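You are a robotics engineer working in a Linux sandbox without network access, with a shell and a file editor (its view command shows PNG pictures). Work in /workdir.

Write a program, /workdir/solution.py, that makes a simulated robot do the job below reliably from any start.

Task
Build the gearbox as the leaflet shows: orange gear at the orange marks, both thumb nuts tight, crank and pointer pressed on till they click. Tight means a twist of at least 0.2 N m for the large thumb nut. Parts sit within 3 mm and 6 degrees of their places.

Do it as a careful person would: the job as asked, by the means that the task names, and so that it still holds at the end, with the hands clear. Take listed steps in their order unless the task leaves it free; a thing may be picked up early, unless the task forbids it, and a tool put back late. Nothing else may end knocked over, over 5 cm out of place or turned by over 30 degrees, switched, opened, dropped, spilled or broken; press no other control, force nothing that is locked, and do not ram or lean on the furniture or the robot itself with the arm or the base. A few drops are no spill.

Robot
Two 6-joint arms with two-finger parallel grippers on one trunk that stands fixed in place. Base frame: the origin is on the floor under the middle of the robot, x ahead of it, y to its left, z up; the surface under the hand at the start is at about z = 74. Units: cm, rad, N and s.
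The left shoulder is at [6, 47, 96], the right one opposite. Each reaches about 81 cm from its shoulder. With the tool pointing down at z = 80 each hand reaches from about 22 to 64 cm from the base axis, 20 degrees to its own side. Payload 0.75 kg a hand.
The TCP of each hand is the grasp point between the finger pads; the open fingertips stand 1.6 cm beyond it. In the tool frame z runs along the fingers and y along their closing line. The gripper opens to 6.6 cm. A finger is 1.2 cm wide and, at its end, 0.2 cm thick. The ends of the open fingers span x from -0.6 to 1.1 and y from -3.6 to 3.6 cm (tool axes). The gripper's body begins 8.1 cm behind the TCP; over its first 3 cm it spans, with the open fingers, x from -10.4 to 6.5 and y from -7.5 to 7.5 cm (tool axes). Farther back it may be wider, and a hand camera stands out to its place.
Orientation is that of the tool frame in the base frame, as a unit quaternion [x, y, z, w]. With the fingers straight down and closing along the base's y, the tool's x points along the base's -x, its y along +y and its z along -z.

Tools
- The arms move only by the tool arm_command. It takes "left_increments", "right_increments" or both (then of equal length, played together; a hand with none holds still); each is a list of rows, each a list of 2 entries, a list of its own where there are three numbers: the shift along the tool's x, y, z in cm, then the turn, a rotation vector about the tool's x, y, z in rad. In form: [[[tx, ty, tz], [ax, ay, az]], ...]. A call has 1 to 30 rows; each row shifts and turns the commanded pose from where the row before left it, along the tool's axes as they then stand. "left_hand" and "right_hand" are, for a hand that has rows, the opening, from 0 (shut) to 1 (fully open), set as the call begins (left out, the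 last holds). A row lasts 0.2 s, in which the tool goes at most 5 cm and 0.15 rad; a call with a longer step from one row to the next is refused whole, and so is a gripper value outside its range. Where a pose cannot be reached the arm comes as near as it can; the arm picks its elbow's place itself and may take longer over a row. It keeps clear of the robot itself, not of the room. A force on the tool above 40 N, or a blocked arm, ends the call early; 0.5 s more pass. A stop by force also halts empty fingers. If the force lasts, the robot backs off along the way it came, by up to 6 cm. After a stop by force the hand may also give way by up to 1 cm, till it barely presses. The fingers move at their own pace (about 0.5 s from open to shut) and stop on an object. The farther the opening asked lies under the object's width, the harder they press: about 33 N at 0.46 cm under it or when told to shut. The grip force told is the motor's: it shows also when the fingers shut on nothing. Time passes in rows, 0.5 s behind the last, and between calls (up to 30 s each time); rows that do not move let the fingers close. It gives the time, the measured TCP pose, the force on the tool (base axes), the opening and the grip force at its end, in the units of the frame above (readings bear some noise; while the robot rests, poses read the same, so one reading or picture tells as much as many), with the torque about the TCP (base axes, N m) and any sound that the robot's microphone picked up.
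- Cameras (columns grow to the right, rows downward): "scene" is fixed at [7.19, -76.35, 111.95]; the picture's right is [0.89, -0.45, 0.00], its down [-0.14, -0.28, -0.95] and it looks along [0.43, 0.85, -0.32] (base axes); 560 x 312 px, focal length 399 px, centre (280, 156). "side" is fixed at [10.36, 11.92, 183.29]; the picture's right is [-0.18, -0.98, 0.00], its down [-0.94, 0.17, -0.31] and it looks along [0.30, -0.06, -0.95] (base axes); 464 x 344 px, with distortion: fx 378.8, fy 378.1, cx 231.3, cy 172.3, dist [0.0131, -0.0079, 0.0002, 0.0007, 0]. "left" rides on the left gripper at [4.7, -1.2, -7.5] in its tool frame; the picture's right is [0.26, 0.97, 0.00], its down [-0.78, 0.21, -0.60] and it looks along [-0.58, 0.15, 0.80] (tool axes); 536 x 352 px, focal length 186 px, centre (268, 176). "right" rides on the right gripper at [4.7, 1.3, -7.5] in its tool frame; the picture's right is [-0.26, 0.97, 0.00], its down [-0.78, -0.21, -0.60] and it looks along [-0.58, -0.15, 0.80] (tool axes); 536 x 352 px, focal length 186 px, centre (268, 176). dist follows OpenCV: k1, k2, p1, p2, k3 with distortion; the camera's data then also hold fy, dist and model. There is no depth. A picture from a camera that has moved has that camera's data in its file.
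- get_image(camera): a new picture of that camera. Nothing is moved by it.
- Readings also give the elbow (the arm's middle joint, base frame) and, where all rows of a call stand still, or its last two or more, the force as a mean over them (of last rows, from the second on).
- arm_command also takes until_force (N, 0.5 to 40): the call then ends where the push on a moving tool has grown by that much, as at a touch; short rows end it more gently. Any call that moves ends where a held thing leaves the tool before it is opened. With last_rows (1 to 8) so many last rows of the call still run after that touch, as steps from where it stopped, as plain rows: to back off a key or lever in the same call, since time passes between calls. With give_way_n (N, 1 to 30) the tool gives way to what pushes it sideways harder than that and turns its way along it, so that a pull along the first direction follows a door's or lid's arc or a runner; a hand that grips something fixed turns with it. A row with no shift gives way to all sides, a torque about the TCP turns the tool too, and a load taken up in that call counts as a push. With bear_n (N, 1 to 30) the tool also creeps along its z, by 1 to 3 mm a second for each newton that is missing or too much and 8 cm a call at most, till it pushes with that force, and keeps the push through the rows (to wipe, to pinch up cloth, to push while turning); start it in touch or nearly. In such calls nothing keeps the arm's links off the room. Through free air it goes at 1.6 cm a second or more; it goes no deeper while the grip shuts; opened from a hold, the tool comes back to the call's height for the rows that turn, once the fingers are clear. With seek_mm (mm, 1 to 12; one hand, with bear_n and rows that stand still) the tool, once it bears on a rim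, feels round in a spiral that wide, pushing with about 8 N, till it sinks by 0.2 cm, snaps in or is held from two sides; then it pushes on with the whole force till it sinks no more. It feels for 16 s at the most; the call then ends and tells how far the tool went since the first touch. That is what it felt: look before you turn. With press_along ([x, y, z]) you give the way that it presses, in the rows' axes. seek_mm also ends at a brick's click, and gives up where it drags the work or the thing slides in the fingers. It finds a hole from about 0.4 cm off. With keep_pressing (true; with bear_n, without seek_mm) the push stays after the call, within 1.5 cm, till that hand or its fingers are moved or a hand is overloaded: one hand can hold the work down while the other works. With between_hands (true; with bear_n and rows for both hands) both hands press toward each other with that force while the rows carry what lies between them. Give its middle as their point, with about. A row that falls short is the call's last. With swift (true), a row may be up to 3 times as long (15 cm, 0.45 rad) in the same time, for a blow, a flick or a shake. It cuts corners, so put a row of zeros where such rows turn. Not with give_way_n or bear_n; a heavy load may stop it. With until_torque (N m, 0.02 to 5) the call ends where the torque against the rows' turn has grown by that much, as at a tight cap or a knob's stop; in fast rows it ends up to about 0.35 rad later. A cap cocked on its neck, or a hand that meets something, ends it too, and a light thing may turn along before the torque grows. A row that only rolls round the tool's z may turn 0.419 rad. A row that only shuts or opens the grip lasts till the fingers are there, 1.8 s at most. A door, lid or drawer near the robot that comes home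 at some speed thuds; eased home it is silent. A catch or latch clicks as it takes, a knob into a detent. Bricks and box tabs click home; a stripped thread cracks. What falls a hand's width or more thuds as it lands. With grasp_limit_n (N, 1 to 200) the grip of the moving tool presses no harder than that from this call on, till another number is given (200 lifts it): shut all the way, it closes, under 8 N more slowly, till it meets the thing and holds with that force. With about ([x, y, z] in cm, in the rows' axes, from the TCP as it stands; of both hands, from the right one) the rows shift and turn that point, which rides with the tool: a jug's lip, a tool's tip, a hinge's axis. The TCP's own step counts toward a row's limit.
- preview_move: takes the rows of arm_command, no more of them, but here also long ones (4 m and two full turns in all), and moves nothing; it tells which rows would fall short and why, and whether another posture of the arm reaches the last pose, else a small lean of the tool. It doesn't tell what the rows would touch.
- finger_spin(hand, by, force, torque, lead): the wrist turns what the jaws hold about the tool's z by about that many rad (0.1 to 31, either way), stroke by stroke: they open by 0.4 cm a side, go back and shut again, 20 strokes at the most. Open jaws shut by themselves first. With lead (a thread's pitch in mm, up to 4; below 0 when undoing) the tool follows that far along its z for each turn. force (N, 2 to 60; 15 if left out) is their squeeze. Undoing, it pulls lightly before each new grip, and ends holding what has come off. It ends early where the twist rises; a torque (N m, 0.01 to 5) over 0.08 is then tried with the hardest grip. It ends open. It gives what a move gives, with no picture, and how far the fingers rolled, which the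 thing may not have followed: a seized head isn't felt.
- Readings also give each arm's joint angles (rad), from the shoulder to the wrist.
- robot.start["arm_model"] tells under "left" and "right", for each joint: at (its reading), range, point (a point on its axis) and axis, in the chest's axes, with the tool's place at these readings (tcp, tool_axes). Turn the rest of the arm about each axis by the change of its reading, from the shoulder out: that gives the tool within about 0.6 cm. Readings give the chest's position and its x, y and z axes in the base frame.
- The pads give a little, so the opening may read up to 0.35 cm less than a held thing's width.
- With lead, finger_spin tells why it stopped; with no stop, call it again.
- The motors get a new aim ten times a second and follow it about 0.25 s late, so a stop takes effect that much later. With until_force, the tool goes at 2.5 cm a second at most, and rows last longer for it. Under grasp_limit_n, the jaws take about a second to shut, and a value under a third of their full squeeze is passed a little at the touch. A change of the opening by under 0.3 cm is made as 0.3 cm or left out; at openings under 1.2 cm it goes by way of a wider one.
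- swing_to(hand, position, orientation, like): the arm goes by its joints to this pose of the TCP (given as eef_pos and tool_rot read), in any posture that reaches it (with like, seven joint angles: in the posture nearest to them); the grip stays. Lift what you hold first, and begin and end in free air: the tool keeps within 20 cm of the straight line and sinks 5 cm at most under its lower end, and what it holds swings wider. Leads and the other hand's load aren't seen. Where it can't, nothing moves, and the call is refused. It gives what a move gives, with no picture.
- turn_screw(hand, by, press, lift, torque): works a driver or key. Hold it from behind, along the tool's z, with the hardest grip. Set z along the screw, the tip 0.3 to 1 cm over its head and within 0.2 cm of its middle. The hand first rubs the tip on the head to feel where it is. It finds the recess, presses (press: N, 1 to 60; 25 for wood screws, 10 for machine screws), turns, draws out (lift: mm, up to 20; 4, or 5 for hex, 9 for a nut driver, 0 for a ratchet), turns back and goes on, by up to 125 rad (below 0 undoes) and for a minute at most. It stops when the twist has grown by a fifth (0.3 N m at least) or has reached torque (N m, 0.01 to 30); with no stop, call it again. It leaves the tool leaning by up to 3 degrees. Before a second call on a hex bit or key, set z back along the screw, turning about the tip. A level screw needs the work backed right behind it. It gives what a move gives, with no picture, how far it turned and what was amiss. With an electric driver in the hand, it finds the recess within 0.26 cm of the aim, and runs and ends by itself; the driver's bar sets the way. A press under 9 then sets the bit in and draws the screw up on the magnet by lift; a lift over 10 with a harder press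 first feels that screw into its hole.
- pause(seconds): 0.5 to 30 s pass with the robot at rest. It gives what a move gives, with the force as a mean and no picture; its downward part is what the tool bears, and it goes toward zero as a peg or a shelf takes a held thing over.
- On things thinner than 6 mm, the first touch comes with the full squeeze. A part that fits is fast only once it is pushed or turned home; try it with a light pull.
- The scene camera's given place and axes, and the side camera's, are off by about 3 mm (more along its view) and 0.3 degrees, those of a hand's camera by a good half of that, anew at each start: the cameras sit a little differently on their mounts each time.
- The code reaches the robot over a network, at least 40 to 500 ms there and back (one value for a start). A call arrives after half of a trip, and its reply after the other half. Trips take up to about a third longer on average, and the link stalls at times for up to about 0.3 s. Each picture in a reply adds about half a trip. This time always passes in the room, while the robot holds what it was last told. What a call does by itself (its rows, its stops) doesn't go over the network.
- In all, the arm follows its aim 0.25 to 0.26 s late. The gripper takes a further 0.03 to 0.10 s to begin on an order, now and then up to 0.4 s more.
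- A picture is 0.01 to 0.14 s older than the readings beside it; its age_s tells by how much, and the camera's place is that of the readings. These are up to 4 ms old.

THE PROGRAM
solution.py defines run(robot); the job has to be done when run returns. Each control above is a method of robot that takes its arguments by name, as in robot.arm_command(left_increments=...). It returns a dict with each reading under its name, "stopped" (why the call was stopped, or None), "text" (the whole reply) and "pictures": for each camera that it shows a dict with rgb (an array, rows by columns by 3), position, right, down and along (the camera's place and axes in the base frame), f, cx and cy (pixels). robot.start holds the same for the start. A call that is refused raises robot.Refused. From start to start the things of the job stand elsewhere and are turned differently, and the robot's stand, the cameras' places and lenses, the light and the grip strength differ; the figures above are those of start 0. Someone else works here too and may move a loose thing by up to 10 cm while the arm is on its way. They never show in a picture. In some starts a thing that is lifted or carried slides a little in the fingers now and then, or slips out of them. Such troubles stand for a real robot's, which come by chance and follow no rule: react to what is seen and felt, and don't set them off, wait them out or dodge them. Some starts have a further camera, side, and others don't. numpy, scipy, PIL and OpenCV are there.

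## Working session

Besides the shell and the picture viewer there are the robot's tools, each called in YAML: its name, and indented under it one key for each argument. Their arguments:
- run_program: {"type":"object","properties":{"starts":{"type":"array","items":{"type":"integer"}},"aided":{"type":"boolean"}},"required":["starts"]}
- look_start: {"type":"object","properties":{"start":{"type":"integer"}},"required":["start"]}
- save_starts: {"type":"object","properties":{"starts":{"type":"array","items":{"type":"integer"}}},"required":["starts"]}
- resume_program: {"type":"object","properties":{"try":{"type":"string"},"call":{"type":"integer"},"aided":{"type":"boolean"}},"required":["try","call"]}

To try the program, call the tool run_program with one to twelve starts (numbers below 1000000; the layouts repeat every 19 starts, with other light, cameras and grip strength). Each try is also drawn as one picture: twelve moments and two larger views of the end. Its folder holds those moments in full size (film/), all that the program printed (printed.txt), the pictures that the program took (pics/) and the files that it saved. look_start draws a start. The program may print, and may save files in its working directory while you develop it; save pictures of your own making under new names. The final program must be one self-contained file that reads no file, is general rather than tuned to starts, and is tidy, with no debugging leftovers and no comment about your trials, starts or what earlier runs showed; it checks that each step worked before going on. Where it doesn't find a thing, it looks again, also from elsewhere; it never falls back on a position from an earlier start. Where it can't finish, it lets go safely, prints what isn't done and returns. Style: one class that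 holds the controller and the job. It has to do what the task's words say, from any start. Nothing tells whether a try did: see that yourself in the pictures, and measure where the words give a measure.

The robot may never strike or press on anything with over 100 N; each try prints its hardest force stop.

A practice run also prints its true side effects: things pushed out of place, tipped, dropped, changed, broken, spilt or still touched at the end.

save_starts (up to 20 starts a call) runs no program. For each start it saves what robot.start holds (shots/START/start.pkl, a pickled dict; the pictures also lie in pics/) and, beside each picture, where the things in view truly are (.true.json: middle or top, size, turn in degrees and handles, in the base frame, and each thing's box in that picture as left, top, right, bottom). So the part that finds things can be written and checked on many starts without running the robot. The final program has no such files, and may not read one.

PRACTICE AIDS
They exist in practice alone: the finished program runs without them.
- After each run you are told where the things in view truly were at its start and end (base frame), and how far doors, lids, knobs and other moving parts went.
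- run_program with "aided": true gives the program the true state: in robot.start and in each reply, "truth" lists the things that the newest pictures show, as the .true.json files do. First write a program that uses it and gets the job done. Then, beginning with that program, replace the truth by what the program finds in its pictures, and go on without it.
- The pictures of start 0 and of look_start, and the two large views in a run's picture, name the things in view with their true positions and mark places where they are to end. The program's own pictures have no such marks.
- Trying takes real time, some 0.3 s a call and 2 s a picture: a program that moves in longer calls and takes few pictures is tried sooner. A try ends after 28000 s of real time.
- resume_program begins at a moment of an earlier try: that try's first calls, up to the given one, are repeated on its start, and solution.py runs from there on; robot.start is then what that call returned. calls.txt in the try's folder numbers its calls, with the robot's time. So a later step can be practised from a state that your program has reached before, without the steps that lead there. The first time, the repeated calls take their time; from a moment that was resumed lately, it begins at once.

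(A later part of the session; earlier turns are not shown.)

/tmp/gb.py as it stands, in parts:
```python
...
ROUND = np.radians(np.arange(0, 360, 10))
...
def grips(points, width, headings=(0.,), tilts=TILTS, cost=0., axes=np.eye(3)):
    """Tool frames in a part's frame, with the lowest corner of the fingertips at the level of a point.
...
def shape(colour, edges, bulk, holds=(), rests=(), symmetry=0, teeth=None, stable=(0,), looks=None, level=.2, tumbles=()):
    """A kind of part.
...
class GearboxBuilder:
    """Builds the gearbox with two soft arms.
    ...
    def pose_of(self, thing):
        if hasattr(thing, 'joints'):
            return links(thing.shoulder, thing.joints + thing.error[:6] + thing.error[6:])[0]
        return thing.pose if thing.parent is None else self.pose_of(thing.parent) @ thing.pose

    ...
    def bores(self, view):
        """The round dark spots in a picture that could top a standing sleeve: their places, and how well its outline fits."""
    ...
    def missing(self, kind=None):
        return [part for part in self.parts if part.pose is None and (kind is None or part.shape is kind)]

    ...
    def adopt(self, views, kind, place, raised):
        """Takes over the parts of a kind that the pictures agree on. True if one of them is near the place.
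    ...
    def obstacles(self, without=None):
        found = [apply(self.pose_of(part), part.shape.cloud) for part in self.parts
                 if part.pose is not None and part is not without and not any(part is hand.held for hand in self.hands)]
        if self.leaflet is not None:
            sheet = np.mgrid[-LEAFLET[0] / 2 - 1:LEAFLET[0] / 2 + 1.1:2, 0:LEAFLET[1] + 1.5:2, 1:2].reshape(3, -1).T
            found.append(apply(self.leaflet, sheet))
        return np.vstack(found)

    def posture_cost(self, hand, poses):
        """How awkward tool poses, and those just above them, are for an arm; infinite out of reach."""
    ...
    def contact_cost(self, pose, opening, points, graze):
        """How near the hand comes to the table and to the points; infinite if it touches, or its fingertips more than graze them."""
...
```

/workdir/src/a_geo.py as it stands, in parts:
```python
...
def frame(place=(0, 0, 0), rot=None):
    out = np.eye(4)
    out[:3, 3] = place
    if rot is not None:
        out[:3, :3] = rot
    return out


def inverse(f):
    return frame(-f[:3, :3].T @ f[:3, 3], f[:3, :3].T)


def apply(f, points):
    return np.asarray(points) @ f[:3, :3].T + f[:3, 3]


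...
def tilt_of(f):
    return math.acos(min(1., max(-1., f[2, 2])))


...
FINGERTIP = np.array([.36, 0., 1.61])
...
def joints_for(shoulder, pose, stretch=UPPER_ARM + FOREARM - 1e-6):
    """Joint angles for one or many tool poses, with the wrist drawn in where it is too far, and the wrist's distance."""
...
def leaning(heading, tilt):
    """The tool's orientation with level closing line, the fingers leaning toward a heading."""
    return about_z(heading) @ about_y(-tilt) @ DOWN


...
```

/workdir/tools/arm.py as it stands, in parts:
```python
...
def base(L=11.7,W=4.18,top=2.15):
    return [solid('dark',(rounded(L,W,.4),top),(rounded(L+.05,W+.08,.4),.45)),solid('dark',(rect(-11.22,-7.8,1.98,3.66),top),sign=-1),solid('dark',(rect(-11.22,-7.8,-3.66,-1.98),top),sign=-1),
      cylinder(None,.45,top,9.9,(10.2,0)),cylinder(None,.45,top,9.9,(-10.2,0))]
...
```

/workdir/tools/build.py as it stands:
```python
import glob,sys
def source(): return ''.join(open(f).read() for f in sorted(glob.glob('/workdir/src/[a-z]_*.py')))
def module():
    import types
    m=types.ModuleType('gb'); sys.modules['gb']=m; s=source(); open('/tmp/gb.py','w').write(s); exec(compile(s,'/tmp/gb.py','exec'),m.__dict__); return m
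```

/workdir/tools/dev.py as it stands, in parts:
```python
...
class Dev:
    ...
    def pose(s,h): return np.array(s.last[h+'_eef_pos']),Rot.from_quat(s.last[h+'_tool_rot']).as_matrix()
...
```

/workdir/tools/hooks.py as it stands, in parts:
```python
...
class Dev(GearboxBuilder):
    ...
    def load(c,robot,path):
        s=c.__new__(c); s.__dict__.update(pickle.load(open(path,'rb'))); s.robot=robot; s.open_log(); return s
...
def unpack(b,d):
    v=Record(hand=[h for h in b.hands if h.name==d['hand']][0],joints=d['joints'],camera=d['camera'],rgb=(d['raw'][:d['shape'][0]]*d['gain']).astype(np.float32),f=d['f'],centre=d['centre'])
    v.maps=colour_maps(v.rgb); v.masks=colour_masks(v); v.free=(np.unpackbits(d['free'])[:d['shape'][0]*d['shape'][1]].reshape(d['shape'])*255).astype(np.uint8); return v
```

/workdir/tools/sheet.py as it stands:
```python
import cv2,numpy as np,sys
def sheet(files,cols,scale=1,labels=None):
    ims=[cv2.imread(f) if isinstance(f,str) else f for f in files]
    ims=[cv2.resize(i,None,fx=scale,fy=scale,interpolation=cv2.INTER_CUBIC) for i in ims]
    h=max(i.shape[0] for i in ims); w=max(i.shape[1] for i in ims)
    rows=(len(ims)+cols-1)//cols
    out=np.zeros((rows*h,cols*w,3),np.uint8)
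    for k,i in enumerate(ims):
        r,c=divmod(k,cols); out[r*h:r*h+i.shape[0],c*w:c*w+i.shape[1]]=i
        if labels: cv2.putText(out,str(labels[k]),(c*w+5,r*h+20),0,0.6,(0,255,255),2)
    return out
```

```bash
cd /workdir; cat tools/hooks.py; cat tools/dev_drop2.py; ls runs | tail -30
```

```text
from off import *
import os
import builtins
def _print(*a,**k):
    if 'file' not in k and getattr(Dev,'me',None): Dev.me.log('PRINT',*a)
    builtins.print(*a,**k)
gb.print=_print
class Dev(GearboxBuilder):
    def __init__(s,robot):
        super().__init__(robot); s.ncall=0; s.npic=0; s.truth={}; s.moves=[]; s.t0=time.time(); s.open_log(); s.keep(robot.start)
    def open_log(s): Dev.me=s; s.f=open('log.txt','a'); os.makedirs('ov',exist_ok=True)
    def log(s,*a): print(f'[{s.ncall} {s.reply["time"]:.0f}s]',*a,file=s.f,flush=True)
    def keep(s,r):
        if r.get('truth'):
            s.truth=r['truth']; A=s.__dict__.setdefault('seen',[])
            for t in s.truth: A[:]=[u for u in A if u['name']!=t['name'] or np.linalg.norm(np.subtract(u['centre'],t['centre']))>1]+[t]
    def call(s,tool,**k):
        r=super().call(tool,**k); s.ncall+=1; s.keep(r)
        extra={a:b for a,b in r.items() if not any(a.startswith(p) for p in('left_','right_','chest','left joints','right joints')) and a not in('time','text','pictures','truth','stopped','stops so far') and len(a)<36}
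        if r['stopped'] or extra or 'out of reach' in r['text'] or tool not in('arm_command','swing_to'): s.log('  !!',tool,r['stopped'],extra,'OUT OF REACH'*('out of reach' in r['text']))
        return r
    def follow(s,hand,path,opening=None,**o):
        e=hand.error[:6]+hand.error[6:]; was=hand.synced; r=super().follow(hand,path,opening,**o)
        goal=links(hand.shoulder,np.array(path[-1])-e)[0]; at=links(hand.shoulder,hand.joints)[0]
        extra=''
        if r and was and not hand.synced: s.log('DESYNC',hand.name,round(float(np.linalg.norm(turn_vector((inverse(goal)@at)[:3,:3]))),3),round(float(np.linalg.norm((at-goal)[:3,3])),2))
        part=hand.held or getattr(s,'pressed',None)
        if part and part.pose is not None and s.base.pose is not None:
            B=inverse(s.pose_of(s.base))@s.pose_of(part); extra=f'part {B[:3,3].round(2)} {B[:2,2].round(2)}'
        elif np.any(o.get('push',0)): extra=f'tip {apply(inverse(s.pose_of(s.base))@s.pose_of(hand),FINGERTIP).round(2)}'
        if getattr(s,'nut',None) and np.any(o.get('push',0)):
            extra+=f' twist {hand.twist} open {hand.opening} grip {s.reply[hand.name+"_grasp_force"]}'
        s.log(f'  move {hand.name[0]} n={len(path)} err',((at-goal)[:3,3]*10).round(1),'F',hand.force.round(0),'push',np.linalg.norm(o.get('push',0)),extra)
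        return r
    def photograph(s,hand):
        real=s.robot.get_image
        def spy(**k): r=real(**k); s.keep(r); s.raw=r['pictures'][hand.name]; return r
        class P: get_image=staticmethod(spy)
        rb=s.robot; s.robot=P
        try: v=super().photograph(hand)
        finally: s.robot=rb
        s.ncall+=1; s.npic+=1; v.raw=s.raw['rgb'][:v.free.shape[0]].copy(); v.gain=hand.gain.copy(); return v
    def look(s,hand):
        v=super().look(hand); cv2.imwrite(f'ov/{s.ncall:04d}.jpg',overlay(s,v),[1,88])
        s.log(f'  look {hand.name[0]}',' '.join(f'{t.name[:4]}:{t.support:.1f}' for t in s.in_view(v,32) if t.support is not None and (t.support<.75 or t is hand.held)))
        return v
    def inspect(s,kind,place,shift=0.,raised=False):
        before=s.missing(kind); s.got=[]; state=pickle.dumps({k:v for k,v in s.__dict__.items() if k not in('robot','f','raw','reply','got')}); t0=time.process_time(); super().inspect(kind,place,shift,raised)
        os.makedirs('insp',exist_ok=True); pickle.dump(dict(state=state,name=before[0].name,place=place,raised=raised,views=[pack(v) for v in s.got],truth=s.seen if hasattr(s,'seen') else [],hands={h.name:h.error for h in s.hands}),open(f'insp/{s.ncall:04d}.pkl','wb')); s.got=None
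        s.log('INSPECT','RAISED'*raised,before[0].name,place.round(1),'->',[(apply(s.pose_of(p),kind.centre).round(1).tolist(),round(np.degrees(tilt_of(p.pose))),p.support and round(p.support,2)) for p in before if p.pose is not None].__repr__().replace('np.float64',''))
    def view_of(s,*a,**k):
        v=super().view_of(*a,**k)
        if getattr(s,'got',None) is not None: s.got.append(v)
        return v
    def candidates(s,views,kind):
        C=super().candidates(views,kind); s.log('CAND',s.missing(kind)[0].name,[(c.centre[:2].round().astype(int).tolist(),round(float(sum(list(c.values.values())[:3])),2)) for c in C[:len(s.missing(kind))+5]])
        if len(views)>8 and not os.path.exists('survey.pkl'): pickle.dump(dict(state=pickle.dumps({k:v for k,v in s.__dict__.items() if k not in('robot','f','raw','reply','got')}),views=[pack(v) for v in views],truth=getattr(s,'seen',[])),open('survey.pkl','wb'))
        return C
    def report(s):
        out=[]
        for name,L in groups(s).items():
            for t in [t for t in getattr(s,'seen',[]) if t['name']==name]:
                E=[(np.linalg.norm((apply(s.pose_of(p),p.shape.centre)-t['centre'])[:2]),k) for k,p in enumerate(L) if p.pose is not None]
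                d,k=min(E,default=(9,0)); p=L[k]
                if d>2.5: out.append(f'MISSING {name} {t["centre"]} t{t["tilt"]}')
                elif p is not s.base and (d>.9 or abs(np.degrees(tilt_of(p.pose))-t['tilt'])>7 or abs(apply(p.pose,p.shape.centre)[2]-t['centre'][2])>.6): out.append(f'OFF {name} {(apply(p.pose,p.shape.centre)-t["centre"]).round(1)} tilt {np.degrees(tilt_of(p.pose)):.0f}/{t["tilt"]}')
        s.log('REPORT',out,'cpu',round(time.process_time())); print(out,'calls',s.ncall,'cpu',round(time.process_time()),'missing',[p.name for p in s.missing()],'leaflet',s.leaflet is not None)
    def take(s,part,plan):
        s.log('TAKE',part.name,plan.hand.name,'cost',round(plan.cost,2),'grip',np.degrees(plan.grip.tilt).round(),'final',plan.final,'at',apply(s.pose_of(part),part.shape.centre).round(1),'tilt',round(np.degrees(tilt_of(s.pose_of(part)))))
        super().take(part,plan); G=plan.grip.frame@part.pose; s.log('  in hand',G[:3,3].round(2),G[:2,2].round(2),'open',plan.hand.opening)
    def refit(s,view,part,poses,margin=0.):
        a=part.pose; r=super().refit(view,part,poses,margin)
        if r: s.log('  REFIT',part.name,(part.pose-a)[:3,3].round(2),np.degrees(turn_vector(part.pose[:3,:3]@a[:3,:3].T)).round())
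        return r
    def look_again(s,hand,part):
        s.tell(part,'DOUBT'); super().look_again(hand,part); s.tell(part,'AGAIN')
    def base_moved(s,hand):
        a=s.base.pose.copy(); r=super().base_moved(hand)
        if r: s.log('BASEMOVED',(s.base.pose-a)[:2,3].round(2),np.degrees(turn_vector(s.base.pose[:3,:3]@a[:3,:3].T))[2].round(1),s.base.support)
        return r
    def work(s,put,aim,twist,wiggle,*a,**k):
        s.log('  work',twist,round(wiggle,2)); return super().work(put,aim,twist,wiggle,*a,**k)
    def seat_bearing(s,put): s.tell(put.part,'BEFORE SEAT'); super().seat_bearing(put)
    def drive_bearing(s,put): s.tell(put.part,'BEFORE SEAT'); super().drive_bearing(put)
    def touch(s,plan,place): s.log('  TOUCH',plan.hand.name,'tilt',round(np.degrees(np.arccos(-plan.like[2,2])))); return super().touch(plan,place)
    def press(s,put,*a,**k):
        s.pressed=put.part
        try: return super().press(put,*a,**k)
        finally: s.pressed=None; s.tell(put.part,'PRESSED')
    def tamp(s,plan,place,forces,wiggle=0.):
        s.log('  TAMP',list(forces),wiggle,'tilt',round(np.degrees(np.arccos(-plan.like[2,2])))); super().tamp(plan,place,forces,wiggle)
    def plan_strokes(s,nut,seat):
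        S=super().plan_strokes(nut,seat); s.log('strokes',S.hand.name,np.degrees([S.grip.tilt,S.first,S.sweep]).round()); s.nut=nut; return S
    def grip_nut(s,put,plan,afresh): super().grip_nut(put,plan,afresh); s.log('NUTH',round(s.height(put),2),put.part.support and round(put.part.support,2))
    def wrench(s,put,plan): r=super().wrench(put,plan); s.log('WRENCH',round(r,3)); return r
    def nut_test(s):
        nut=s.nuts[0]; put=Record(part=nut,parent=s.base,seat=nut.seat); plan=s.plan_strokes(nut,frame(nut.seat[:3,3])); put.hand=h=plan.hand
        def say(tag): s.log('NUT',tag,'twist',s.reply[h.name+'_torque'],'F',h.force.round(1),'q',s.reply[h.name+'_joint angles'],'open',h.opening,'grip',s.reply[h.name+'_grasp_force'])
        s.grip_nut(put,plan,True)
        for k in range(4): s.stroke(put,plan,.08*k,.08*k+.08,.04,push=-3*UP); say('fwd')
        for k in range(16): s.send(h,[turned(h.command,.004*UP,s.pose_of(nut)[:3,3])]); say('back')
        for t in (.2,.25,.3,.35,.45):
            s.set_jaws(h,plan.opening); s.grip_nut(put,plan,True); r=s.stroke(put,plan,0,.7,.04,push=-3*UP,until_torque=t); say(f'until {t} free {r}')
        s.set_jaws(h,plan.opening); s.grip_nut(put,plan,True)
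        if plan.grip.tilt<.2:
            s.call('finger_spin',hand=h.name,by=.8,force=60,torque=.5); s.log('NUT spin',repr(s.reply['text'][:900])); h.synced=False
            h.command=links(h.shoulder,h.joints-sag(h.shoulder,h.joints,NO_PUSH))[0]
        s.set_jaws(h,plan.opening); s.rise(h,3.)
    def lose(s,part): s.log('LOSE',part.name); super().lose(part)
    def let_go(s,put,*a,**k): s.tell(put.part,'RELEASE'); super().let_go(put,*a,**k)
    def done(s,step): return any(p.seat is not None and np.allclose(p.seat,step.seat,atol=.1) for p in step.parts)
    def stayed_on_seat(s,put):
        lost=put.part.pose is None; r=super().stayed_on_seat(put); s.log('RETRY',put.part.name,'lost',lost,'stayed',r); return r
    def run_steps(s,until=99,only=None):
        import traceback
        try:
            for k,step in enumerate(s.steps()[:until]):
                if s.done(step) or only and k not in only: continue
                n=s.ncall; s.step=k; s.log('=== STEP',k,step.parts[0].name); s.nut=None; s.fit(step)
                p=[p for p in step.parts if p.seat is step.seat][0]; s.tell(p,f'DONE {k} in {s.ncall-n} calls sup {p.support and round(float(p.support),2)}'); s.save(f's{k+1}')
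            return True
        except Exception: s.log(traceback.format_exc()); print('FAILED step',k,traceback.format_exc()[-200:])
    def other(s,cam,tag=''):
        r=s.robot.get_image(camera=cam); s.ncall+=1; s.keep(r); P=r['pictures'][cam]; cv2.imwrite(f'ov/{s.ncall:04d}_{cam}.jpg',P['rgb'][...,::-1],[1,92]); return P
    def true_of(s,part):
        name=[n for n,L in groups(s).items() if any(p is part for p in L)]
        T=[t for t in s.truth if name and t['name']==name[0]]
        if not T: return None
        c=apply(s.pose_of(part),part.shape.centre); t=min(T,key=lambda t:np.linalg.norm(c-t['centre']))
        return t
    def shows_in_bore(s,view,b,g): r=super().shows_in_bore(view,b,g); s.log('BORE',r); return r
    def tell(s,part,tag=''):
        if part.pose is None: return
        t=s.true_of(part); P=s.pose_of(part); B=inverse(s.pose_of(s.base))@P
        s.log(tag,part.name,'in base',B[:3,3].round(2),'axis',B[:2,2].round(3),'| est',apply(P,part.shape.centre).round(2),'| true',t and (t['centre'],t['tilt'],t['foot_top_z']))
    def save(s,name):
        d={k:v for k,v in s.__dict__.items() if k not in('robot','f','raw','got')}; pickle.dump(d,open(f'{name}.pkl','wb')); s.log('SAVED',name,s.ncall)
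    @classmethod
    def load(c,robot,path):
        s=c.__new__(c); s.__dict__.update(pickle.load(open(path,'rb'))); s.robot=robot; s.open_log(); return s
def pack(v): return dict(hand=v.hand.name,joints=v.joints,camera=v.camera,raw=v.raw,gain=v.gain,f=v.f,centre=v.centre,free=np.packbits(v.free>0),shape=v.free.shape)
def unpack(b,d):
    v=Record(hand=[h for h in b.hands if h.name==d['hand']][0],joints=d['joints'],camera=d['camera'],rgb=(d['raw'][:d['shape'][0]]*d['gain']).astype(np.float32),f=d['f'],centre=d['centre'])
    v.maps=colour_maps(v.rgb); v.masks=colour_masks(v); v.free=(np.unpackbits(d['free'])[:d['shape'][0]*d['shape'][1]].reshape(d['shape'])*255).astype(np.uint8); return v
import sys; sys.path.insert(0,'/workdir/tools')
from hooks import *
N=int(os.getcwd().split('start')[-1]); rng=np.random.default_rng(N)
class T(Dev):
    drops={}; step=None
    def drop(s,put,x,y,h):
        B=s.pose_of(s.base); aside=B[:3,:3]@[x-put.seat[0,3],y,0]
        Dev.carry(s,put,h-put.seat[2,3],aside)
        s.log('DROP',put.part.name,round(x,1),round(y,1),round(h,1)); s.set_jaws(put.hand,min(WIDEST,put.hand.opening+1.5)); s.other('scene'); s.dropped(put.hand)
    def carry(s,put,*a,**k):
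        if put.parent is s.base and s.step in s.drops: s.drop(put,*s.drops.pop(s.step))
        super().carry(put,*a,**k)
def run(robot):
    b=T(robot); b.get_ready(); b.report(); b.lay_out(); b.save('s0'); u=rng.uniform; S=b.steps(); b.drops={}
    ks=[rng.choice([6,7]),*rng.choice([11,12,13,14],2,replace=False),rng.choice([15,16]),17,18]+[rng.choice([8,9])]*(N%3==0)+[10]*(N%4==1)
    for k in ks: b.drops[int(k)]=(S[k].seat[0,3]+u(-3,3),u(-2.5,2.5),u(11,13) if k>7 else u(6,12))
    if b.run_steps(11):
        for k in range(11,19): b.run_steps(only=[k])
    b.withdraw(); b.log('END',b.doubts,'cpu',round(time.process_time()))
044_start206
044_start207
044_start208
044_start209
044_start210
044_start211
049_start160
049_start161
049_start162
049_start163
049_start164
049_start165
049_start166
049_start167
049_start168
049_start169
049_start170
049_start171
050_start172
050_start173
050_start174
050_start175
050_start176
050_start177
050_start178
050_start179
050_start180
050_start181
050_start182
050_start183
```

```bash
cd /workdir; cat src/d_motion.py; sed -n 1,140p src/c_core.py
```

```text
    # ------------------------------------------------------------ moving

    def call(self, tool, **arguments):
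        self.reply = getattr(self.robot, tool)(**arguments)
        for hand in self.hands:
            self.read(hand, self.reply)
        self.clicked |= any(sound in str(self.reply.get('heard')) for sound in ('click', 'snap'))
        return self.reply

    def sync(self, hand):
        """Sets the commanded pose outright, in free air, so that it is known again."""
        try:
            reply = self.call('swing_to', hand=hand.name, position=hand.command[:3, 3].tolist(),
                              orientation=Rotation.from_matrix(hand.command[:3, :3]).as_quat().tolist(),
                              like=list(self.reply[f'{hand.name}_joint angles']))
            hand.synced = not reply['stopped']
        except self.robot.Refused:
            hand.synced = False

    def send(self, hand, poses, opening=None, **options):
        """Plays the poses as the hand's commands, in rows rounded as the robot takes them.

        True if all were played. After a stop the commanded poses of both hands are no longer known exactly.
        """
        rows = []
        for pose in poses:
            step = inverse(hand.command) @ pose
            count = int(max(np.linalg.norm(step[:3, 3]) / 4.8, np.linalg.norm(turn_vector(step[:3, :3])) / .145)) + 1
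            for left in range(count, 0, -1):
                step = inverse(hand.command) @ pose
                shift, vector = (step[:3, 3] / left).round(2), (turn_vector(step[:3, :3]) / left).round(4)
                rows.append([shift.tolist(), vector.tolist()])
                hand.command = hand.command @ frame(shift, turn(vector))
        if opening is not None:
            options[f'{hand.name}_hand'] = min(1., opening / WIDEST)
        hand.parked = False
        for first in range(0, len(rows), 30):
            reply = self.call('arm_command', **{f'{hand.name}_increments': rows[first:first + 30]}, **options)
            if reply['stopped'] or 'out of reach' in reply['text']:
                for either in self.hands:
                    either.command = links(either.shoulder, either.joints - sag(either.shoulder, either.joints, NO_PUSH))[0]
                    either.synced = False
                if hand.held and 'left the tool' in (reply['stopped'] or ''):
                    self.dropped(hand)
                return False
        return True

    def follow(self, hand, path, opening=None, push=NO_PUSH, free=False, **options):
        """Leads the joints along true joint angles, each command ahead by its joint's sag and friction.

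        The fingertips' push (N) changes to the new one on the way.
        From moves through free air, what the model of the joints misses is learnt, and a command gone astray is noticed.
        """
        path = np.array(path) - hand.error[:6] - hand.error[6:]
        mark, way = hand.joints - sag(hand.shoulder, hand.joints, hand.push), np.zeros(6)
        poses = [] if opening is None else [hand.command]
        for row, q in enumerate(path):
            bend = sag(hand.shoulder, q, hand.push + (push - hand.push) * (row + 1) / len(path))
            aim = q - bend
            moved = np.abs(aim - mark) > 7e-4
            way[moved], mark[moved] = np.sign(aim - mark)[moved], aim[moved]
            poses.append(links(hand.shoulder, aim - hand.bias + way * (FRICTION + LOAD_FRICTION * np.abs(bend)))[0])
        done = self.send(hand, poses, opening, **options)
        if done and free and hand.synced and not hand.push.any():
            hand.bias += .06 * np.clip(hand.joints - path[-1], -.005, .005) * np.abs(way)
            miss = inverse(links(hand.shoulder, path[-1])[0]) @ links(hand.shoulder, hand.joints)[0]
            hand.synced = np.linalg.norm(miss[:3, 3]) < .8 and np.linalg.norm(turn_vector(miss[:3, :3])) < .028
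        hand.push = push * done
        return done

    def lean(self, hand, push, rows=4):
        """Changes the fingertips' push where they are."""
        return self.follow(hand, [hand.joints + hand.error[:6] + hand.error[6:]] * rows, push=push)

    def give(self, hand):
        """How far the fingertips yield to a push on something below them, in cm for each newton."""
        bent = [links(hand.shoulder, hand.joints + sag(hand.shoulder, hand.joints, push))[0] for push in (-UP, NO_PUSH)]
        return apply(bent[0], FINGERTIP)[2] - apply(bent[1], FINGERTIP)[2]

    def line(self, hand, start, goal, speed, about=np.zeros(3)):
        """Joint angles, one set a row, that take a point on the tool straight from one pose to another."""
        vector = turn_vector(goal[:3, :3] @ start[:3, :3].T)
        first, last = apply(start, about), apply(goal, about)
        count = int(max(np.linalg.norm(last - first), 18 * np.linalg.norm(vector)) / (.2 * speed) * 1.3) + 2
        poses = []
        for share in np.sin(np.arange(1, count + 1) / count * np.pi / 2):
            rot = turn(vector * share) @ start[:3, :3]
            poses.append(frame(first + share * (last - first) - rot @ about, rot))
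        return list(joints_for(hand.shoulder, np.array(poses), STRETCH + .6)[0])

    def move(self, hand, goal, speed=5., **options):
        return self.follow(hand, self.line(hand, self.pose_of(hand), goal, speed), **options)

    def rise(self, hand, height, speed=4.):
        return self.move(hand, shifted(self.pose_of(hand), height * UP), speed)

    def set_jaws(self, hand, opening, **options):
        self.send(hand, [hand.command], opening, **options)

    def clear_pose(self, hand, pose):
        """The pose, raised over all that stands on the table and drawn back from the leaflet."""
        points = np.vstack([FINGERTIP] + [part.points for part in HAND_BODY[:3]])
        if hand.held:
            points = np.vstack([points, apply(hand.held.pose, hand.held.shape.points)])
        floor = TABLE + (12.8 if self.pointer.seat is None else 15.)
        pose = shifted(pose, UP * max(0, floor - apply(pose, points)[:, 2].min()))
        if self.leaflet is not None:
            along, up, out = apply(inverse(self.leaflet) @ pose, points).T
            beside = np.maximum(np.abs(along) - LEAFLET[0] / 2 - 2, 0) + np.maximum(up - LEAFLET[1] - 2, 0)
            pose = shifted(pose, self.leaflet[:3, 2] * max(0, (3 - 2 * beside - out).max()))
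        return pose

    def travel(self, hand, goal, opening=None, tries=2):
        """Goes up, across and down to the goal, with the other arm out of the way."""
        for other in self.hands:
            if other is not hand and not other.parked and abs(goal[1, 3]) < 40:
                self.park(other)
        start = self.pose_of(hand)
        top, end = self.clear_pose(hand, start), self.clear_pose(hand, goal)
        path = self.line(hand, start, shifted(start, UP * (top[2, 3] - start[2, 3])), 12.) if top[2, 3] > start[2, 3] + .1 else []
        if path and (not hand.synced or opening is not None and abs(opening - hand.opening) > .5):
            if not self.follow(hand, path):
                return False
            path = []
        if not hand.synced:
            self.sync(hand)
        first, last = (joints_for(hand.shoulder, pose, STRETCH)[0] for pose in (top, end))
        count = int(np.max(np.abs(last - first) / [.06, .07, .09, .11, .11, .13]) * 1.2) + 2
        for share in np.arange(1, count + 1) / count:
            pose = links(hand.shoulder, first + (last - first) * (share - .4 * np.sin(2 * np.pi * share) / np.pi))[0]
            path.append(joints_for(hand.shoulder, self.clear_pose(hand, pose), STRETCH)[0])
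        done = self.follow(hand, path + self.line(hand, end, goal, 10.), opening, free=True)
        return done if hand.synced or not done or tries == 1 else self.travel(hand, goal, opening, tries - 1)

    def park(self, hand):
        hand.parked = self.travel(hand, frame([hand.shoulder[0] + 24, hand.side * 44, TABLE + 24], leaning(-.15 * hand.side, 0)))

    def viewing(self, hand, target, distance, heading=0., tilt=0.):
        """A tool pose that has the target in the clear part of the picture, from a heading beside the arm's own."""
        x, y = (target - hand.shoulder)[:2]
        poses, leans = [], np.arange(-.45, .95, .05)
        for lean in leans:
            rot = leaning(math.atan2(y, x) + heading * hand.side, lean)
            sight = rot @ hand.camera.pose[:3, :3] @ [0, -.4, .92]
            poses.append(frame(target - distance * sight - rot @ hand.camera.pose[:3, 3], rot))
        q, reach = joints_for(hand.shoulder, np.array(poses))
        awkward = np.maximum(np.abs(reach - 44) - 13, 0) + 20 * np.maximum(q[:, 4] - 2, 0)
        return poses[np.argmin(awkward + np.abs(leans - tilt))]


# ---------------------------------------------------------------- the controller

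JOINT_OFFSET = np.array([.015, .012, .014, .04, .022, .05])
JOINT_WANDER = np.array([.002, .002, .003, .006, .005, .006])
NO_PUSH = np.zeros(3)
REGRIP = 2.5
AREA = np.array([[17, -62], [90, 82]])
GRID = np.mgrid[AREA[0, 0]:AREA[1, 0], AREA[0, 1]:AREA[1, 1], TABLE:TABLE + 1].reshape(3, -1).T
BASE_SHIFTS = np.array([frame([.4 * x, .4 * y, 0], about_z(.03 * angle)) for x, y, angle in product((0, -1, 1, -2, 2), repeat=3)])
BRIDGE_SHIFTS = np.array([frame([x, 0, 0]) for x in np.r_[0, np.arange(-3, 3.1, .3)]])
SIDES = ((.7, .3), (-.3, .3), (.2, 0), (1.1, .5))


def unseen(part, level=.4):
    """Whether the last picture should have shown a part and didn't."""
    return part.support is not None and part.support < level


def tool_for(target, held, like=None):
    """The tool pose that brings a part held so to the target; with like, the part may spin to keep the tool so."""
    if like is None:
        return target @ inverse(held)
    rot = aligning(like @ held[:3, 2], target[:3, 2]) @ like
    return frame(target[:3, 3] - rot @ held[:3, 3], rot)


def cheapest_way(cost):
    """The cost and the (grip, place) pairs of the cheapest way from place 0 to place 1, in up to four grips."""
    reached, steps, best = np.r_[0, np.full(cost.shape[1] - 1, np.inf)], [], (np.inf, [])
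    for count in range(4):
        taken = reached + cost
        put = taken.min(1)[:, None] + cost + REGRIP * (count > 0)
        steps.append((taken.argmin(1), put.argmin(0)))
        reached = put.min(0)
        if reached[1] < best[0]:
            way, place = [], 1
            for source, by in reversed(steps):
                way = [(by[place], source[by[place]]), (by[place], place)] + way
                place = source[by[place]]
            best = reached[1], way
        reached[:2] = np.inf
    return best


def apart(found, distance):
    """Those of the findings that don't lie near an earlier one."""
    return [one for k, one in enumerate(found) if all(np.linalg.norm((one.centre - other.centre)[:2]) > distance for other in found[:k])]


class Setback(Exception):
    """Something went wrong that another attempt may put right."""


class Unfinished(Exception):
    """A step could not be done."""


class GearboxBuilder:
    """Builds the gearbox with two soft arms.

    One Kalman filter holds the poses of all parts, the errors of the joints and the mounts of the hand cameras.
    Every picture corrects it by the parts' outlines, and every move is aimed with it.
    """

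    def __init__(self, robot):
        self.robot = robot
        self.cov = np.zeros((0, 0))
        self.things = []
        self.hands = [self.new_hand(name) for name in ('left', 'right')]
        self.base = self.new_part('base', base_shape())
        bearing, sleeve, nut = bearing_shape(), sleeve_shape(), nut_shape()
        self.gears = [self.new_part(f'{colour} gear', gear_shape(colour, *more)) for colour, *more in (
            ('orange', 10, 1.68, 9.3, False), ('blue', 22, 1.74, 7.7, True),
            ('yellow', 22, 2.74, 7.7, True), ('green', 22, 3.74, 9.3, False))]
        self.pointer = self.new_part('pointer', pointer_shape())
        self.crank = self.new_part('crank', crank_shape())
        self.sleeves = [self.new_part('sleeve', sleeve) for _ in STUDS]
        self.bridge = self.new_part('bridge', bridge_shape())
        self.nuts = [self.new_part('thumb nut', nut) for _ in STUDS]
        self.bearings = [self.new_part('bearing', bearing) for _ in range(8)]
        self.parts = [thing for thing in self.things if thing.shape]
        self.leaflet = None
        self.wood, self.paper = np.zeros((2, len(GRID)))
        self.reply = robot.start
        self.clicked = False
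        self.takes, self.shunned, self.doubts = [], [], []

    # ------------------------------------------------------------ what is known

    def new_thing(self, name, sigmas, **more):
        at = slice(len(self.cov), len(self.cov) + len(sigmas))
        self.cov = block_diag(self.cov, np.diag(np.square(sigmas)))
        self.things.append(Record(**{'name': name, 'at': at, 'parent': None, 'pose': None, 'shape': None, **more}))
        return self.things[-1]

    def new_part(self, name, kind):
        return self.new_thing(name, np.zeros(6), shape=kind, seat=None, support=None, last=None)

    def new_hand(self, name):
        start = self.robot.start
        shoulder = np.add(start['arm_model'][name]['point'][1], np.round(start['chest position'], 1))
        hand = self.new_thing(name, np.r_[JOINT_OFFSET, JOINT_WANDER], shoulder=shoulder, side=np.sign(shoulder[1]),
                              error=np.zeros(12), held=None, joints=None, gain=np.ones(3), bias=np.zeros(6), push=NO_PUSH, synced=False, parked=False)
        self.read(hand, start)
        hand.command = links(shoulder, hand.joints)[0]
        picture = start['pictures'][name]
        axes = Rotation.from_matrix(np.array([picture[key] for key in ('right', 'down', 'along')]).T).as_matrix()
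        hand.camera = self.new_thing('camera', [.15, .15, .2, .004, .004, .004], parent=hand,
                                     pose=inverse(hand.command) @ frame(picture['position'], axes))
        return hand

    def read(self, hand, reply):
        pose = frame(reply[f'{hand.name}_eef_pos'], Rotation.from_quat(reply[f'{hand.name}_tool_rot']).as_matrix())
        self.set_joints(hand, joints_for(hand.shoulder, pose)[0])
        hand.opening = reply[f'{hand.name}_opening']
        hand.force = np.array(reply.get(f'{hand.name}_mean force', reply[f'{hand.name}_wrist_force']))
        hand.twist = reply[f'{hand.name}_torque'][2]

    def set_joints(self, hand, joints):
        """The joints' passing errors fade as the arm moves on."""
        if hand.joints is not None:
            kept = math.exp(-np.linalg.norm(joints - hand.joints))
            at = slice(hand.at.start + 6, hand.at.stop)
            hand.error[6:] *= kept
            self.cov[at] *= kept
            self.cov[:, at] *= kept
            self.cov[at, at] += np.diag(JOINT_WANDER ** 2 * (1 - kept ** 2))
        hand.joints = joints

    def pose_of(self, thing):
        if hasattr(thing, 'joints'):
            return links(thing.shoulder, thing.joints + thing.error[:6] + thing.error[6:])[0]
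        return thing.pose if thing.parent is None else self.pose_of(thing.parent) @ thing.pose

    def jacobian(self, thing):
        """The twist of a thing about the origin for a change of each number in the filter."""
        if thing is None:
            return np.zeros((6, len(self.cov)))
```

```bash
cd /workdir; for s in 173 176 177 178 179 182 183 172 174; do echo "=== $s"; grep -E "DROP|INSPECT|Unfinished|TAKE|PRINT|CAND" runs/050_start$s/log.txt | grep -B7 -m1 "Unfinished" | cut -c1-230; done; ls runs/050_start178; cat tools/off.py
```

```text
=== 173
[1074 2095s] INSPECT RAISED bearing [48.2  6.1 76.1] -> []
[1083 2121s] INSPECT RAISED bearing [49.1 -5.9 76.2] -> []
[1121 2206s] CAND bearing []
[1130 2233s] INSPECT RAISED bearing [48.2  6.1 82.1] -> []
[1139 2262s] INSPECT RAISED bearing [49.1 -5.9 82.1] -> []
[1148 2290s] INSPECT RAISED bearing [48.2  6.1 76.1] -> []
[1157 2318s] INSPECT RAISED bearing [49.1 -5.9 76.2] -> []
    raise Unfinished(f'no {parts[0].name} was found')
=== 176
[1195 2116s] CAND bearing [([19, -21], 0.31), ([40, -6], 0.15)]
[1203 2132s] INSPECT  bearing [ 19.  -20.6  75.1] -> []
[1211 2152s] INSPECT  bearing [40.1 -6.4 75.1] -> []
[1220 2179s] INSPECT RAISED bearing [46.3  6.6 82.1] -> []
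[1229 2205s] INSPECT RAISED bearing [45.9 -5.4 82.1] -> []
[1238 2232s] INSPECT RAISED bearing [46.3  6.6 76.2] -> []
[1247 2258s] INSPECT RAISED bearing [45.9 -5.4 76.1] -> []
    raise Unfinished(f'no {parts[0].name} was found')
=== 177
[773 1360s] TAKE bridge left cost 0.42 grip 8.0 final True at [38.2 17.2 74.6] tilt 1
[787 1389s] DROP bridge 0.2 0.8 12.0
[789 1390s] PRINT Setback: the bridge slipped out of the fingers; trying again.
[802 1417s] CAND bridge [([67, 15], 0.44), ([59, -10], 0.22), ([58, 37], 0.04)]
[806 1427s] INSPECT  bridge [67.1 15.2 75.6] -> [([67.9, 15.8, 74.9], 1, (0.59))]
[815 1452s] TAKE bridge left cost 7.24 grip 0.0 final False at [67.9 15.8 74.9] tilt 1
[832 1481s] PRINT Setback: the fingers did not get to the bridge; trying again.
    raise Unfinished(f'the {part.name} cannot be taken as it lies')
=== 178
[1530 3438s] PRINT Setback: the pointer slipped out of the fingers; trying again.
[1547 3487s] INSPECT RAISED pointer [47.8  5.  82.1] -> []
[1556 3518s] INSPECT RAISED pointer [52.3 -6.1 82.1] -> []
[1565 3548s] INSPECT RAISED pointer [47.8  5.  76.2] -> []
[1574 3578s] INSPECT RAISED pointer [52.3 -6.1 76.1] -> []
[1578 3589s] CAND pointer [([59, 0], 0.6)]
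[1583 3608s] INSPECT  pointer [59.1  0.  74.8] -> [([59.3, 0.0, 74.7], 90, (0.95))]
    raise Unfinished(f'the {part.name} cannot be taken as it lies')
=== 179
[710 1151s] INSPECT RAISED bearing [49.2  4.7 82.1] -> []
[719 1177s] INSPECT RAISED bearing [50.9 -7.2 82.1] -> []
[728 1201s] INSPECT RAISED bearing [49.2  4.6 76.2] -> []
[737 1226s] INSPECT RAISED bearing [50.9 -7.2 76.2] -> []
[741 1234s] CAND bearing [([62, -1], 0.85)]
[745 1244s] INSPECT  bearing [62.3 -1.2 75.1] -> [([62.6, -1.1, 74.5], 1, (1.0))]
[745 1244s] TAKE bearing right cost 1.48 grip 22.0 final True at [ 44.5 -33.7  75.3] tilt 0
    raise Unfinished(f'the {part.name} cannot be taken as it lies')
=== 182
[1254 2155s] INSPECT RAISED thumb nut [53.   4.3 82.1] -> []
[1262 2173s] INSPECT RAISED thumb nut [55.8 15.9 76.1] -> []
[1270 2191s] INSPECT RAISED thumb nut [53.   4.3 76.2] -> []
[1274 2200s] CAND thumb nut [([72, 15], 0.86)]
[1278 2210s] INSPECT  thumb nut [72.3 15.2 74.9] -> [([72.3, 15.2, 74.6], 1, (1.0))]
[1278 2210s] TAKE thumb nut right cost 2.8 grip 8.0 final False at [ 55.  -27.9  75.2] tilt 1
[1300 2248s] TAKE thumb nut left cost 0.28 grip 8.0 final True at [37.2  2.2 74.5] tilt 1
    raise Unfinished(f'the {part.name} cannot be taken as it lies')
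=== 183
[454 856s] TAKE green gear left cost 2.17 grip 29.0 final True at [36.2 25.6 78.6] tilt 0
[473 884s] DROP green gear 3.5 1.4 10.5
[475 886s] PRINT Setback: the green gear slipped out of the fingers; trying again.
[491 920s] INSPECT RAISED green gear [51.7 11.1 76.1] -> []
[500 946s] INSPECT RAISED green gear [51.6 -0.9 76.1] -> []
[504 954s] CAND green gear [([66, 5], 0.7)]
[509 971s] INSPECT  green gear [65.9  5.3 76.8] -> [([65.7, 4.9, 77.0], 55, (0.84))]
    raise Unfinished(f'the {part.name} cannot be taken as it lies')
=== 172
[1041 1955s] INSPECT RAISED bearing [45.3 12.6 76.2] -> []
[1049 1972s] INSPECT RAISED bearing [46.9  0.7 76.1] -> []
[1086 2048s] CAND bearing []
[1095 2076s] INSPECT RAISED bearing [45.3 12.5 82.1] -> []
[1103 2096s] INSPECT RAISED bearing [46.9  0.6 82.1] -> []
[1112 2119s] INSPECT RAISED bearing [45.3 12.5 76.2] -> []
[1120 2139s] INSPECT RAISED bearing [46.9  0.6 76.1] -> []
    raise Unfinished(f'no {parts[0].name} was found')
=== 174
[860 1718s] INSPECT  sleeve [ 23.1 -25.8  75. ] -> []
[898 1800s] CAND sleeve [([42, -10], 0.48), ([54, -29], 0.36), ([43, -7], 0.33), ([21, 42], 0.19), ([59, 25], 0.15), ([54, 27], 0.13)]
[906 1825s] INSPECT  sleeve [43.7 -6.1 77.1] -> []
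[914 1849s] INSPECT  sleeve [41.8 -9.6 75. ] -> []
[922 1874s] INSPECT  sleeve [ 53.8 -29.5  75. ] -> []
[930 1897s] INSPECT  sleeve [43.5 -7.1 76.7] -> []
[939 1923s] INSPECT  sleeve [21.2 41.7 75. ] -> []
    raise Unfinished(f'no {parts[0].name} was found')
calls.txt
film
film.png
insp
log.txt
ov
pics
printed.txt
s0.pkl
s1.pkl
s10.pkl
s11.pkl
s12.pkl
s13.pkl
s14.pkl
s15.pkl
s16.pkl
s17.pkl
s19.pkl
s2.pkl
s3.pkl
s4.pkl
s5.pkl
s6.pkl
s7.pkl
s8.pkl
s9.pkl
solution.py
survey.pkl
import sys,time,pickle,glob; sys.path.insert(0,'/workdir/tools')
import build; gb=build.module(); from gb import *
from sheet import sheet
import dev
np.set_printoptions(precision=3,suppress=True,linewidth=200)
def tpose(t,shape):
    z=t['foot_top_z'][0]; return frame([*t['centre'][:2],z],about_z(np.radians(t['yaw'])))
def groups(b): return {'gearbox base':[b.base],'red-sealed bearing':b.bearings,'pillar sleeve':b.sleeves,'bearing bridge':[b.bridge],'large thumb nut':b.nuts,'hand crank':[b.crank],'pointer cap':[b.pointer],**{g.name+' shaft':[g] for g in b.gears}}
def from_truth(b,T,sig=(.3,.3,.05,.005,.005,.03)):
    for name,L in groups(b).items():
        for th,t in zip(L,[t for t in T if t['name']==name]):
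            if t['tilt']<5: b.assume(th,tpose(t,th.shape),sig if th is not b.base else (.05,.05,.01,.001,.001,.006))
def overlay(b,view,things=None,scale=2,crop=None):
    im=cv2.resize((255*np.clip(view.rgb[...,::-1]/255,0,1)**.8).astype(np.uint8),None,fx=scale,fy=scale,interpolation=cv2.INTER_CUBIC)
    seen=b.in_view(view); tc=inverse(b.pose_of(view.hand.camera))
    for t in things or seen:
        s=b.visible_outline(view,t,seen)
        if not len(s.points): continue
        px=project(view,apply(tc@b.pose_of(t),s.points)); col=(255,255,0) if t.support is None else (0,255,0) if t.support>.6 else (0,0,255)
        if 'green' in t.name and col[0]==col[2]==0: col=(255,0,255)
        for p in px: cv2.circle(im,tuple(np.round((p+.5)*scale*8-4).astype(int)),5,col,-1,cv2.LINE_AA,3)
    return im if crop is None else im[crop[1]*scale:crop[3]*scale,crop[0]*scale:crop[2]*scale]
class Fake:
    def __init__(s,start): s.start=start
    def get_image(s,camera): return {'pictures':{camera:s.pic}}
```

```bash
cd /workdir; grep -n "STRETCH *=" src/*.py; grep -n "def joints_for" -A32 src/a_geo.py; grep -n "def leaning" -A6 src/a_geo.py; for s in 177 178 179 182 183; do ls runs/050_start$s/insp | tail -3 | tr '\n' ' '; echo; done; python - <<'E'
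import pickle
s=pickle.load(open('/workdir/shots/0/start.pkl','rb')) if __import__('os').path.exists('/workdir/shots/0/start.pkl') else None
print(s and s['arm_model']['left']['range'])
E
```

```text
src/a_geo.py:108:STRETCH = 59.4
126:def joints_for(shoulder, pose, stretch=UPPER_ARM + FOREARM - 1e-6):
127-    """Joint angles for one or many tool poses, with the wrist drawn in where it is too far, and the wrist's distance."""
128-    x, y, z = np.moveaxis(pose[..., :3, 3] - WRIST * pose[..., :3, 2] - shoulder, -1, 0)
129-    distance = np.sqrt(x ** 2 + y ** 2 + z ** 2)
130-    drawn = np.minimum(distance, stretch)
131-    bend = np.arccos(np.clip((drawn ** 2 - UPPER_ARM ** 2 - FOREARM ** 2) / (2 * UPPER_ARM * FOREARM), -1, 1))
132-    lean = np.arccos(np.clip(z / drawn, -1, 1)) - np.arctan2(FOREARM * np.sin(bend), UPPER_ARM + FOREARM * np.cos(bend))
133-    heading = np.arctan2(y, x)
134-    c, s, cos, sin = (f(angle)[..., None] for angle in (heading, lean + bend) for f in (np.cos, np.sin))
135-    outward, across = c * pose[..., 0, :3] + s * pose[..., 1, :3], c * pose[..., 1, :3] - s * pose[..., 0, :3]
136-    under, along = cos * outward - sin * pose[..., 2, :3], sin * outward + cos * pose[..., 2, :3]
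137-    return np.stack([heading, lean - ELBOW_BEND, bend + ELBOW_BEND, np.arctan2(across[..., 2], under[..., 2]),
138-                     np.arccos(np.clip(along[..., 2], -1, 1)), np.arctan2(along[..., 1], -along[..., 0])], -1), distance
139-
140-
141-def sag(shoulder, q, push):
142-    """How far the arm's weight and a push of the fingertips bend each joint away from its command."""
143-    tool, points, axes = links(shoulder, q)
144-    torque = np.zeros((6, 3))
145-    for point, force, carriers in ((points[2], -7.4 * UP, 2), (points[3], -8 * UP, 3), (apply(tool, FINGERTIP), -.5 * UP - push, 6)):
146-        torque[:carriers] += np.cross(point - points[:carriers], force)
147-    return (torque * axes).sum(1) / STIFFNESS
148-
149-
150-def leaning(heading, tilt):
151-    """The tool's orientation with level closing line, the fingers leaning toward a heading."""
152-    return about_z(heading) @ about_y(-tilt) @ DOWN
153-
154-
155-# ---------------------------------------------------------------- solids
156-
157-def ring(radius, centre=(0, 0), count=24):
158-    angle = np.arange(count) * 2 * np.pi / count
150:def leaning(heading, tilt):
151-    """The tool's orientation with level closing line, the fingers leaning toward a heading."""
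152-    return about_z(heading) @ about_y(-tilt) @ DOWN
153-
154-
155-# ---------------------------------------------------------------- solids
156-
0659.pkl 0713.pkl 0806.pkl 
1652.pkl 1661.pkl 1704.pkl 
1522.pkl 1532.pkl 1544.pkl 
1562.pkl 1570.pkl 1578.pkl 
0491.pkl 0500.pkl 0509.pkl 
[[-3.05433, 3.05433], [-1.81514, 1.22173], [0.0, 0.0], [0.03491, 3.10669], [-3.05433, 3.05433], [-1.8326, 2.19911], [-3.05433, 3.05433]]
```

```bash
cd /workdir; sed -n 100,125p src/a_geo.py; cat > tools/t_far.py <<'E'
from hooks import *
def load(path):
    d=pickle.load(open(path,'rb')); s=GearboxBuilder.__new__(GearboxBuilder); s.__dict__.update(pickle.loads(d['state'])); return s,d
CASES=[('177','0806'),('178','1583'),('179','0745'),('182','1278'),('183','0509')]
def case(n,c):
    s,d=load(f'/workdir/runs/050_start{n}/insp/{c}.pkl')
    part=[p for p in s.missing() if p.name==d['name']][0]
    V=[unpack(s,v) for v in d['views']]
    for v in V: v.bores=s.bores(v)
    for h in s.hands: h.error=d['hands'][h.name]
    s.adopt(V,part.shape,d['place'],False); s.shunned=[]
    return s,part
if __name__=='__main__':
  for n,c in CASES:
    s,part=case(n,c)
    if part.pose is None: print(n,'not adopted'); continue
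    P=s.pose_of(part); print(n,part.name,apply(P,part.shape.centre),np.degrees(tilt_of(P)),'base',s.base.pose[:3,3],'in base',apply(inverse(s.base.pose)@P,part.shape.centre),'leaflet',apply(inverse(s.leaflet)@P,part.shape.centre))
    place=apply(P,part.shape.centre)
    rots=np.array([leaning(h,t) for h in ROUND for t in np.radians(np.arange(-70,71,5))])
    takes=np.array([frame(place-r@FINGERTIP,r) for r in rots]); pts=s.obstacles(part)
    for h in s.hands:
        c=s.posture_cost(h,takes); q,dist=joints_for(h.shoulder,takes)
        free=np.array([np.isfinite(s.contact_cost(t,part.shape.grips[0].width+.9,pts,.1)) for t in takes])
        print('  ',h.name,'posture ok',np.isfinite(c).sum(),'free',free.sum(),'both',(np.isfinite(c)&free).sum(),'min dist among free',dist[free].min() if free.any() else None, q[free][dist[free].argmin()] if free.any() else None)
E
cd tools; python t_far.py
```

```text
def select(record, keep):
    return Record(**{name: value[keep] for name, value in vars(record).items()})


# ---------------------------------------------------------------- arm

UPPER_ARM, ELBOW_BEND, FOREARM, WRIST = math.hypot(30, 6), math.atan2(6, 30), 30., 20.
STRETCH = 59.4
STIFFNESS = np.array([4300., 26500., 22700., 1040., 3700., 1040.])
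FRICTION, LOAD_FRICTION = np.array([5.6, 4.4, 2.7, 1.4, 1., 4.7]) / 1000, .43
FINGERTIP = np.array([.36, 0., 1.61])


def links(shoulder, q):
    """The tool's frame, and a point on the axis and the axis of each joint."""
    upper = about_z(q[0]) @ about_y(q[1])
    elbow = shoulder + upper @ [6., 0., 30.]
    fore = upper @ about_y(q[2])
    wrist = elbow + fore[:, 2] * FOREARM
    hand = fore @ about_z(q[3]) @ about_y(q[4])
    return (frame(wrist + hand[:, 2] * WRIST, hand @ about_z(q[5])),
            np.array([shoulder, shoulder, elbow, wrist, wrist, wrist]),
            np.array([UP, upper[:, 1], upper[:, 1], fore[:, 2], hand[:, 1], hand[:, 2]]))


177 bridge [67.753 15.682 75.02 ] 1.3410859362851557 base [52.742 15.492 73.994] in base [ 0.273 15.007  1.07 ] leaflet [-3.137 -0.584  3.81 ]
   left posture ok 29 free 187 both 16 min dist among free 54.51561726336601 [-0.454  1.026  1.101 -0.212  0.235  0.255]
   right posture ok 0 free 187 both 0 min dist among free 73.2258620429086 [ 0.776  1.463  0.198  0.106  0.7   -0.149]
178 pointer [59.529 -0.077 74.483] 89.82386969277334 base [50.073 -0.579 73.998] in base [3.088 8.951 0.499] leaflet [-7.586 -2.206  6.124]
   left posture ok 4 free 130 both 0 min dist among free 59.876130844202585 [-0.549  1.344  0.506 -0.876  0.844  1.302]
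   right posture ok 5 free 130 both 0 min dist among free 68.99144802125134 [ 0.683  1.376  0.198  0.136  1.458 -0.896]
179 bearing [62.664 -1.111 74.491] 0.5800377764881468 base [50.03  -1.297 74.001] in base [ 1.561 12.537  0.521] leaflet [ 0.783 -1.022  3.494]
   left posture ok 0 free 63 both 0 min dist among free 61.13286908319617 [-0.57   1.495  0.198 -0.689  0.819  0.968]
   right posture ok 0 free 63 both 0 min dist among free 64.31663676386124 [ 0.655  1.402  0.198  0.102  1.116 -0.243]
182 thumb nut [72.352 15.158 74.603] 1.2482314111483528 base [54.382 10.084 74.004] in base [-9.199 16.246  0.663] leaflet [-3.917  0.076  1.308]
   left posture ok 0 free 32 both 0 min dist among free 58.91755821078244 [-0.428  1.24   0.669 -0.154  0.455  0.207]
   right posture ok 0 free 32 both 0 min dist among free 74.97504651069737 [ 0.765  1.493  0.198 -0.093  0.581  0.121]
183 green gear [65.756  4.874 77.07 ] 55.209130046227656 base [51.575  5.065 73.997] in base [ 0.14  14.174  3.107] leaflet [0.16  0.08  7.349]
   left posture ok 7 free 484 both 1 min dist among free 56.86463142943866 [-0.468  1.192  0.903 -1.598  0.519  1.871]
   right posture ok 0 free 484 both 0 min dist among free 61.82071896529881 [ 0.611  1.53   0.198  0.925  0.5   -1.055]
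```

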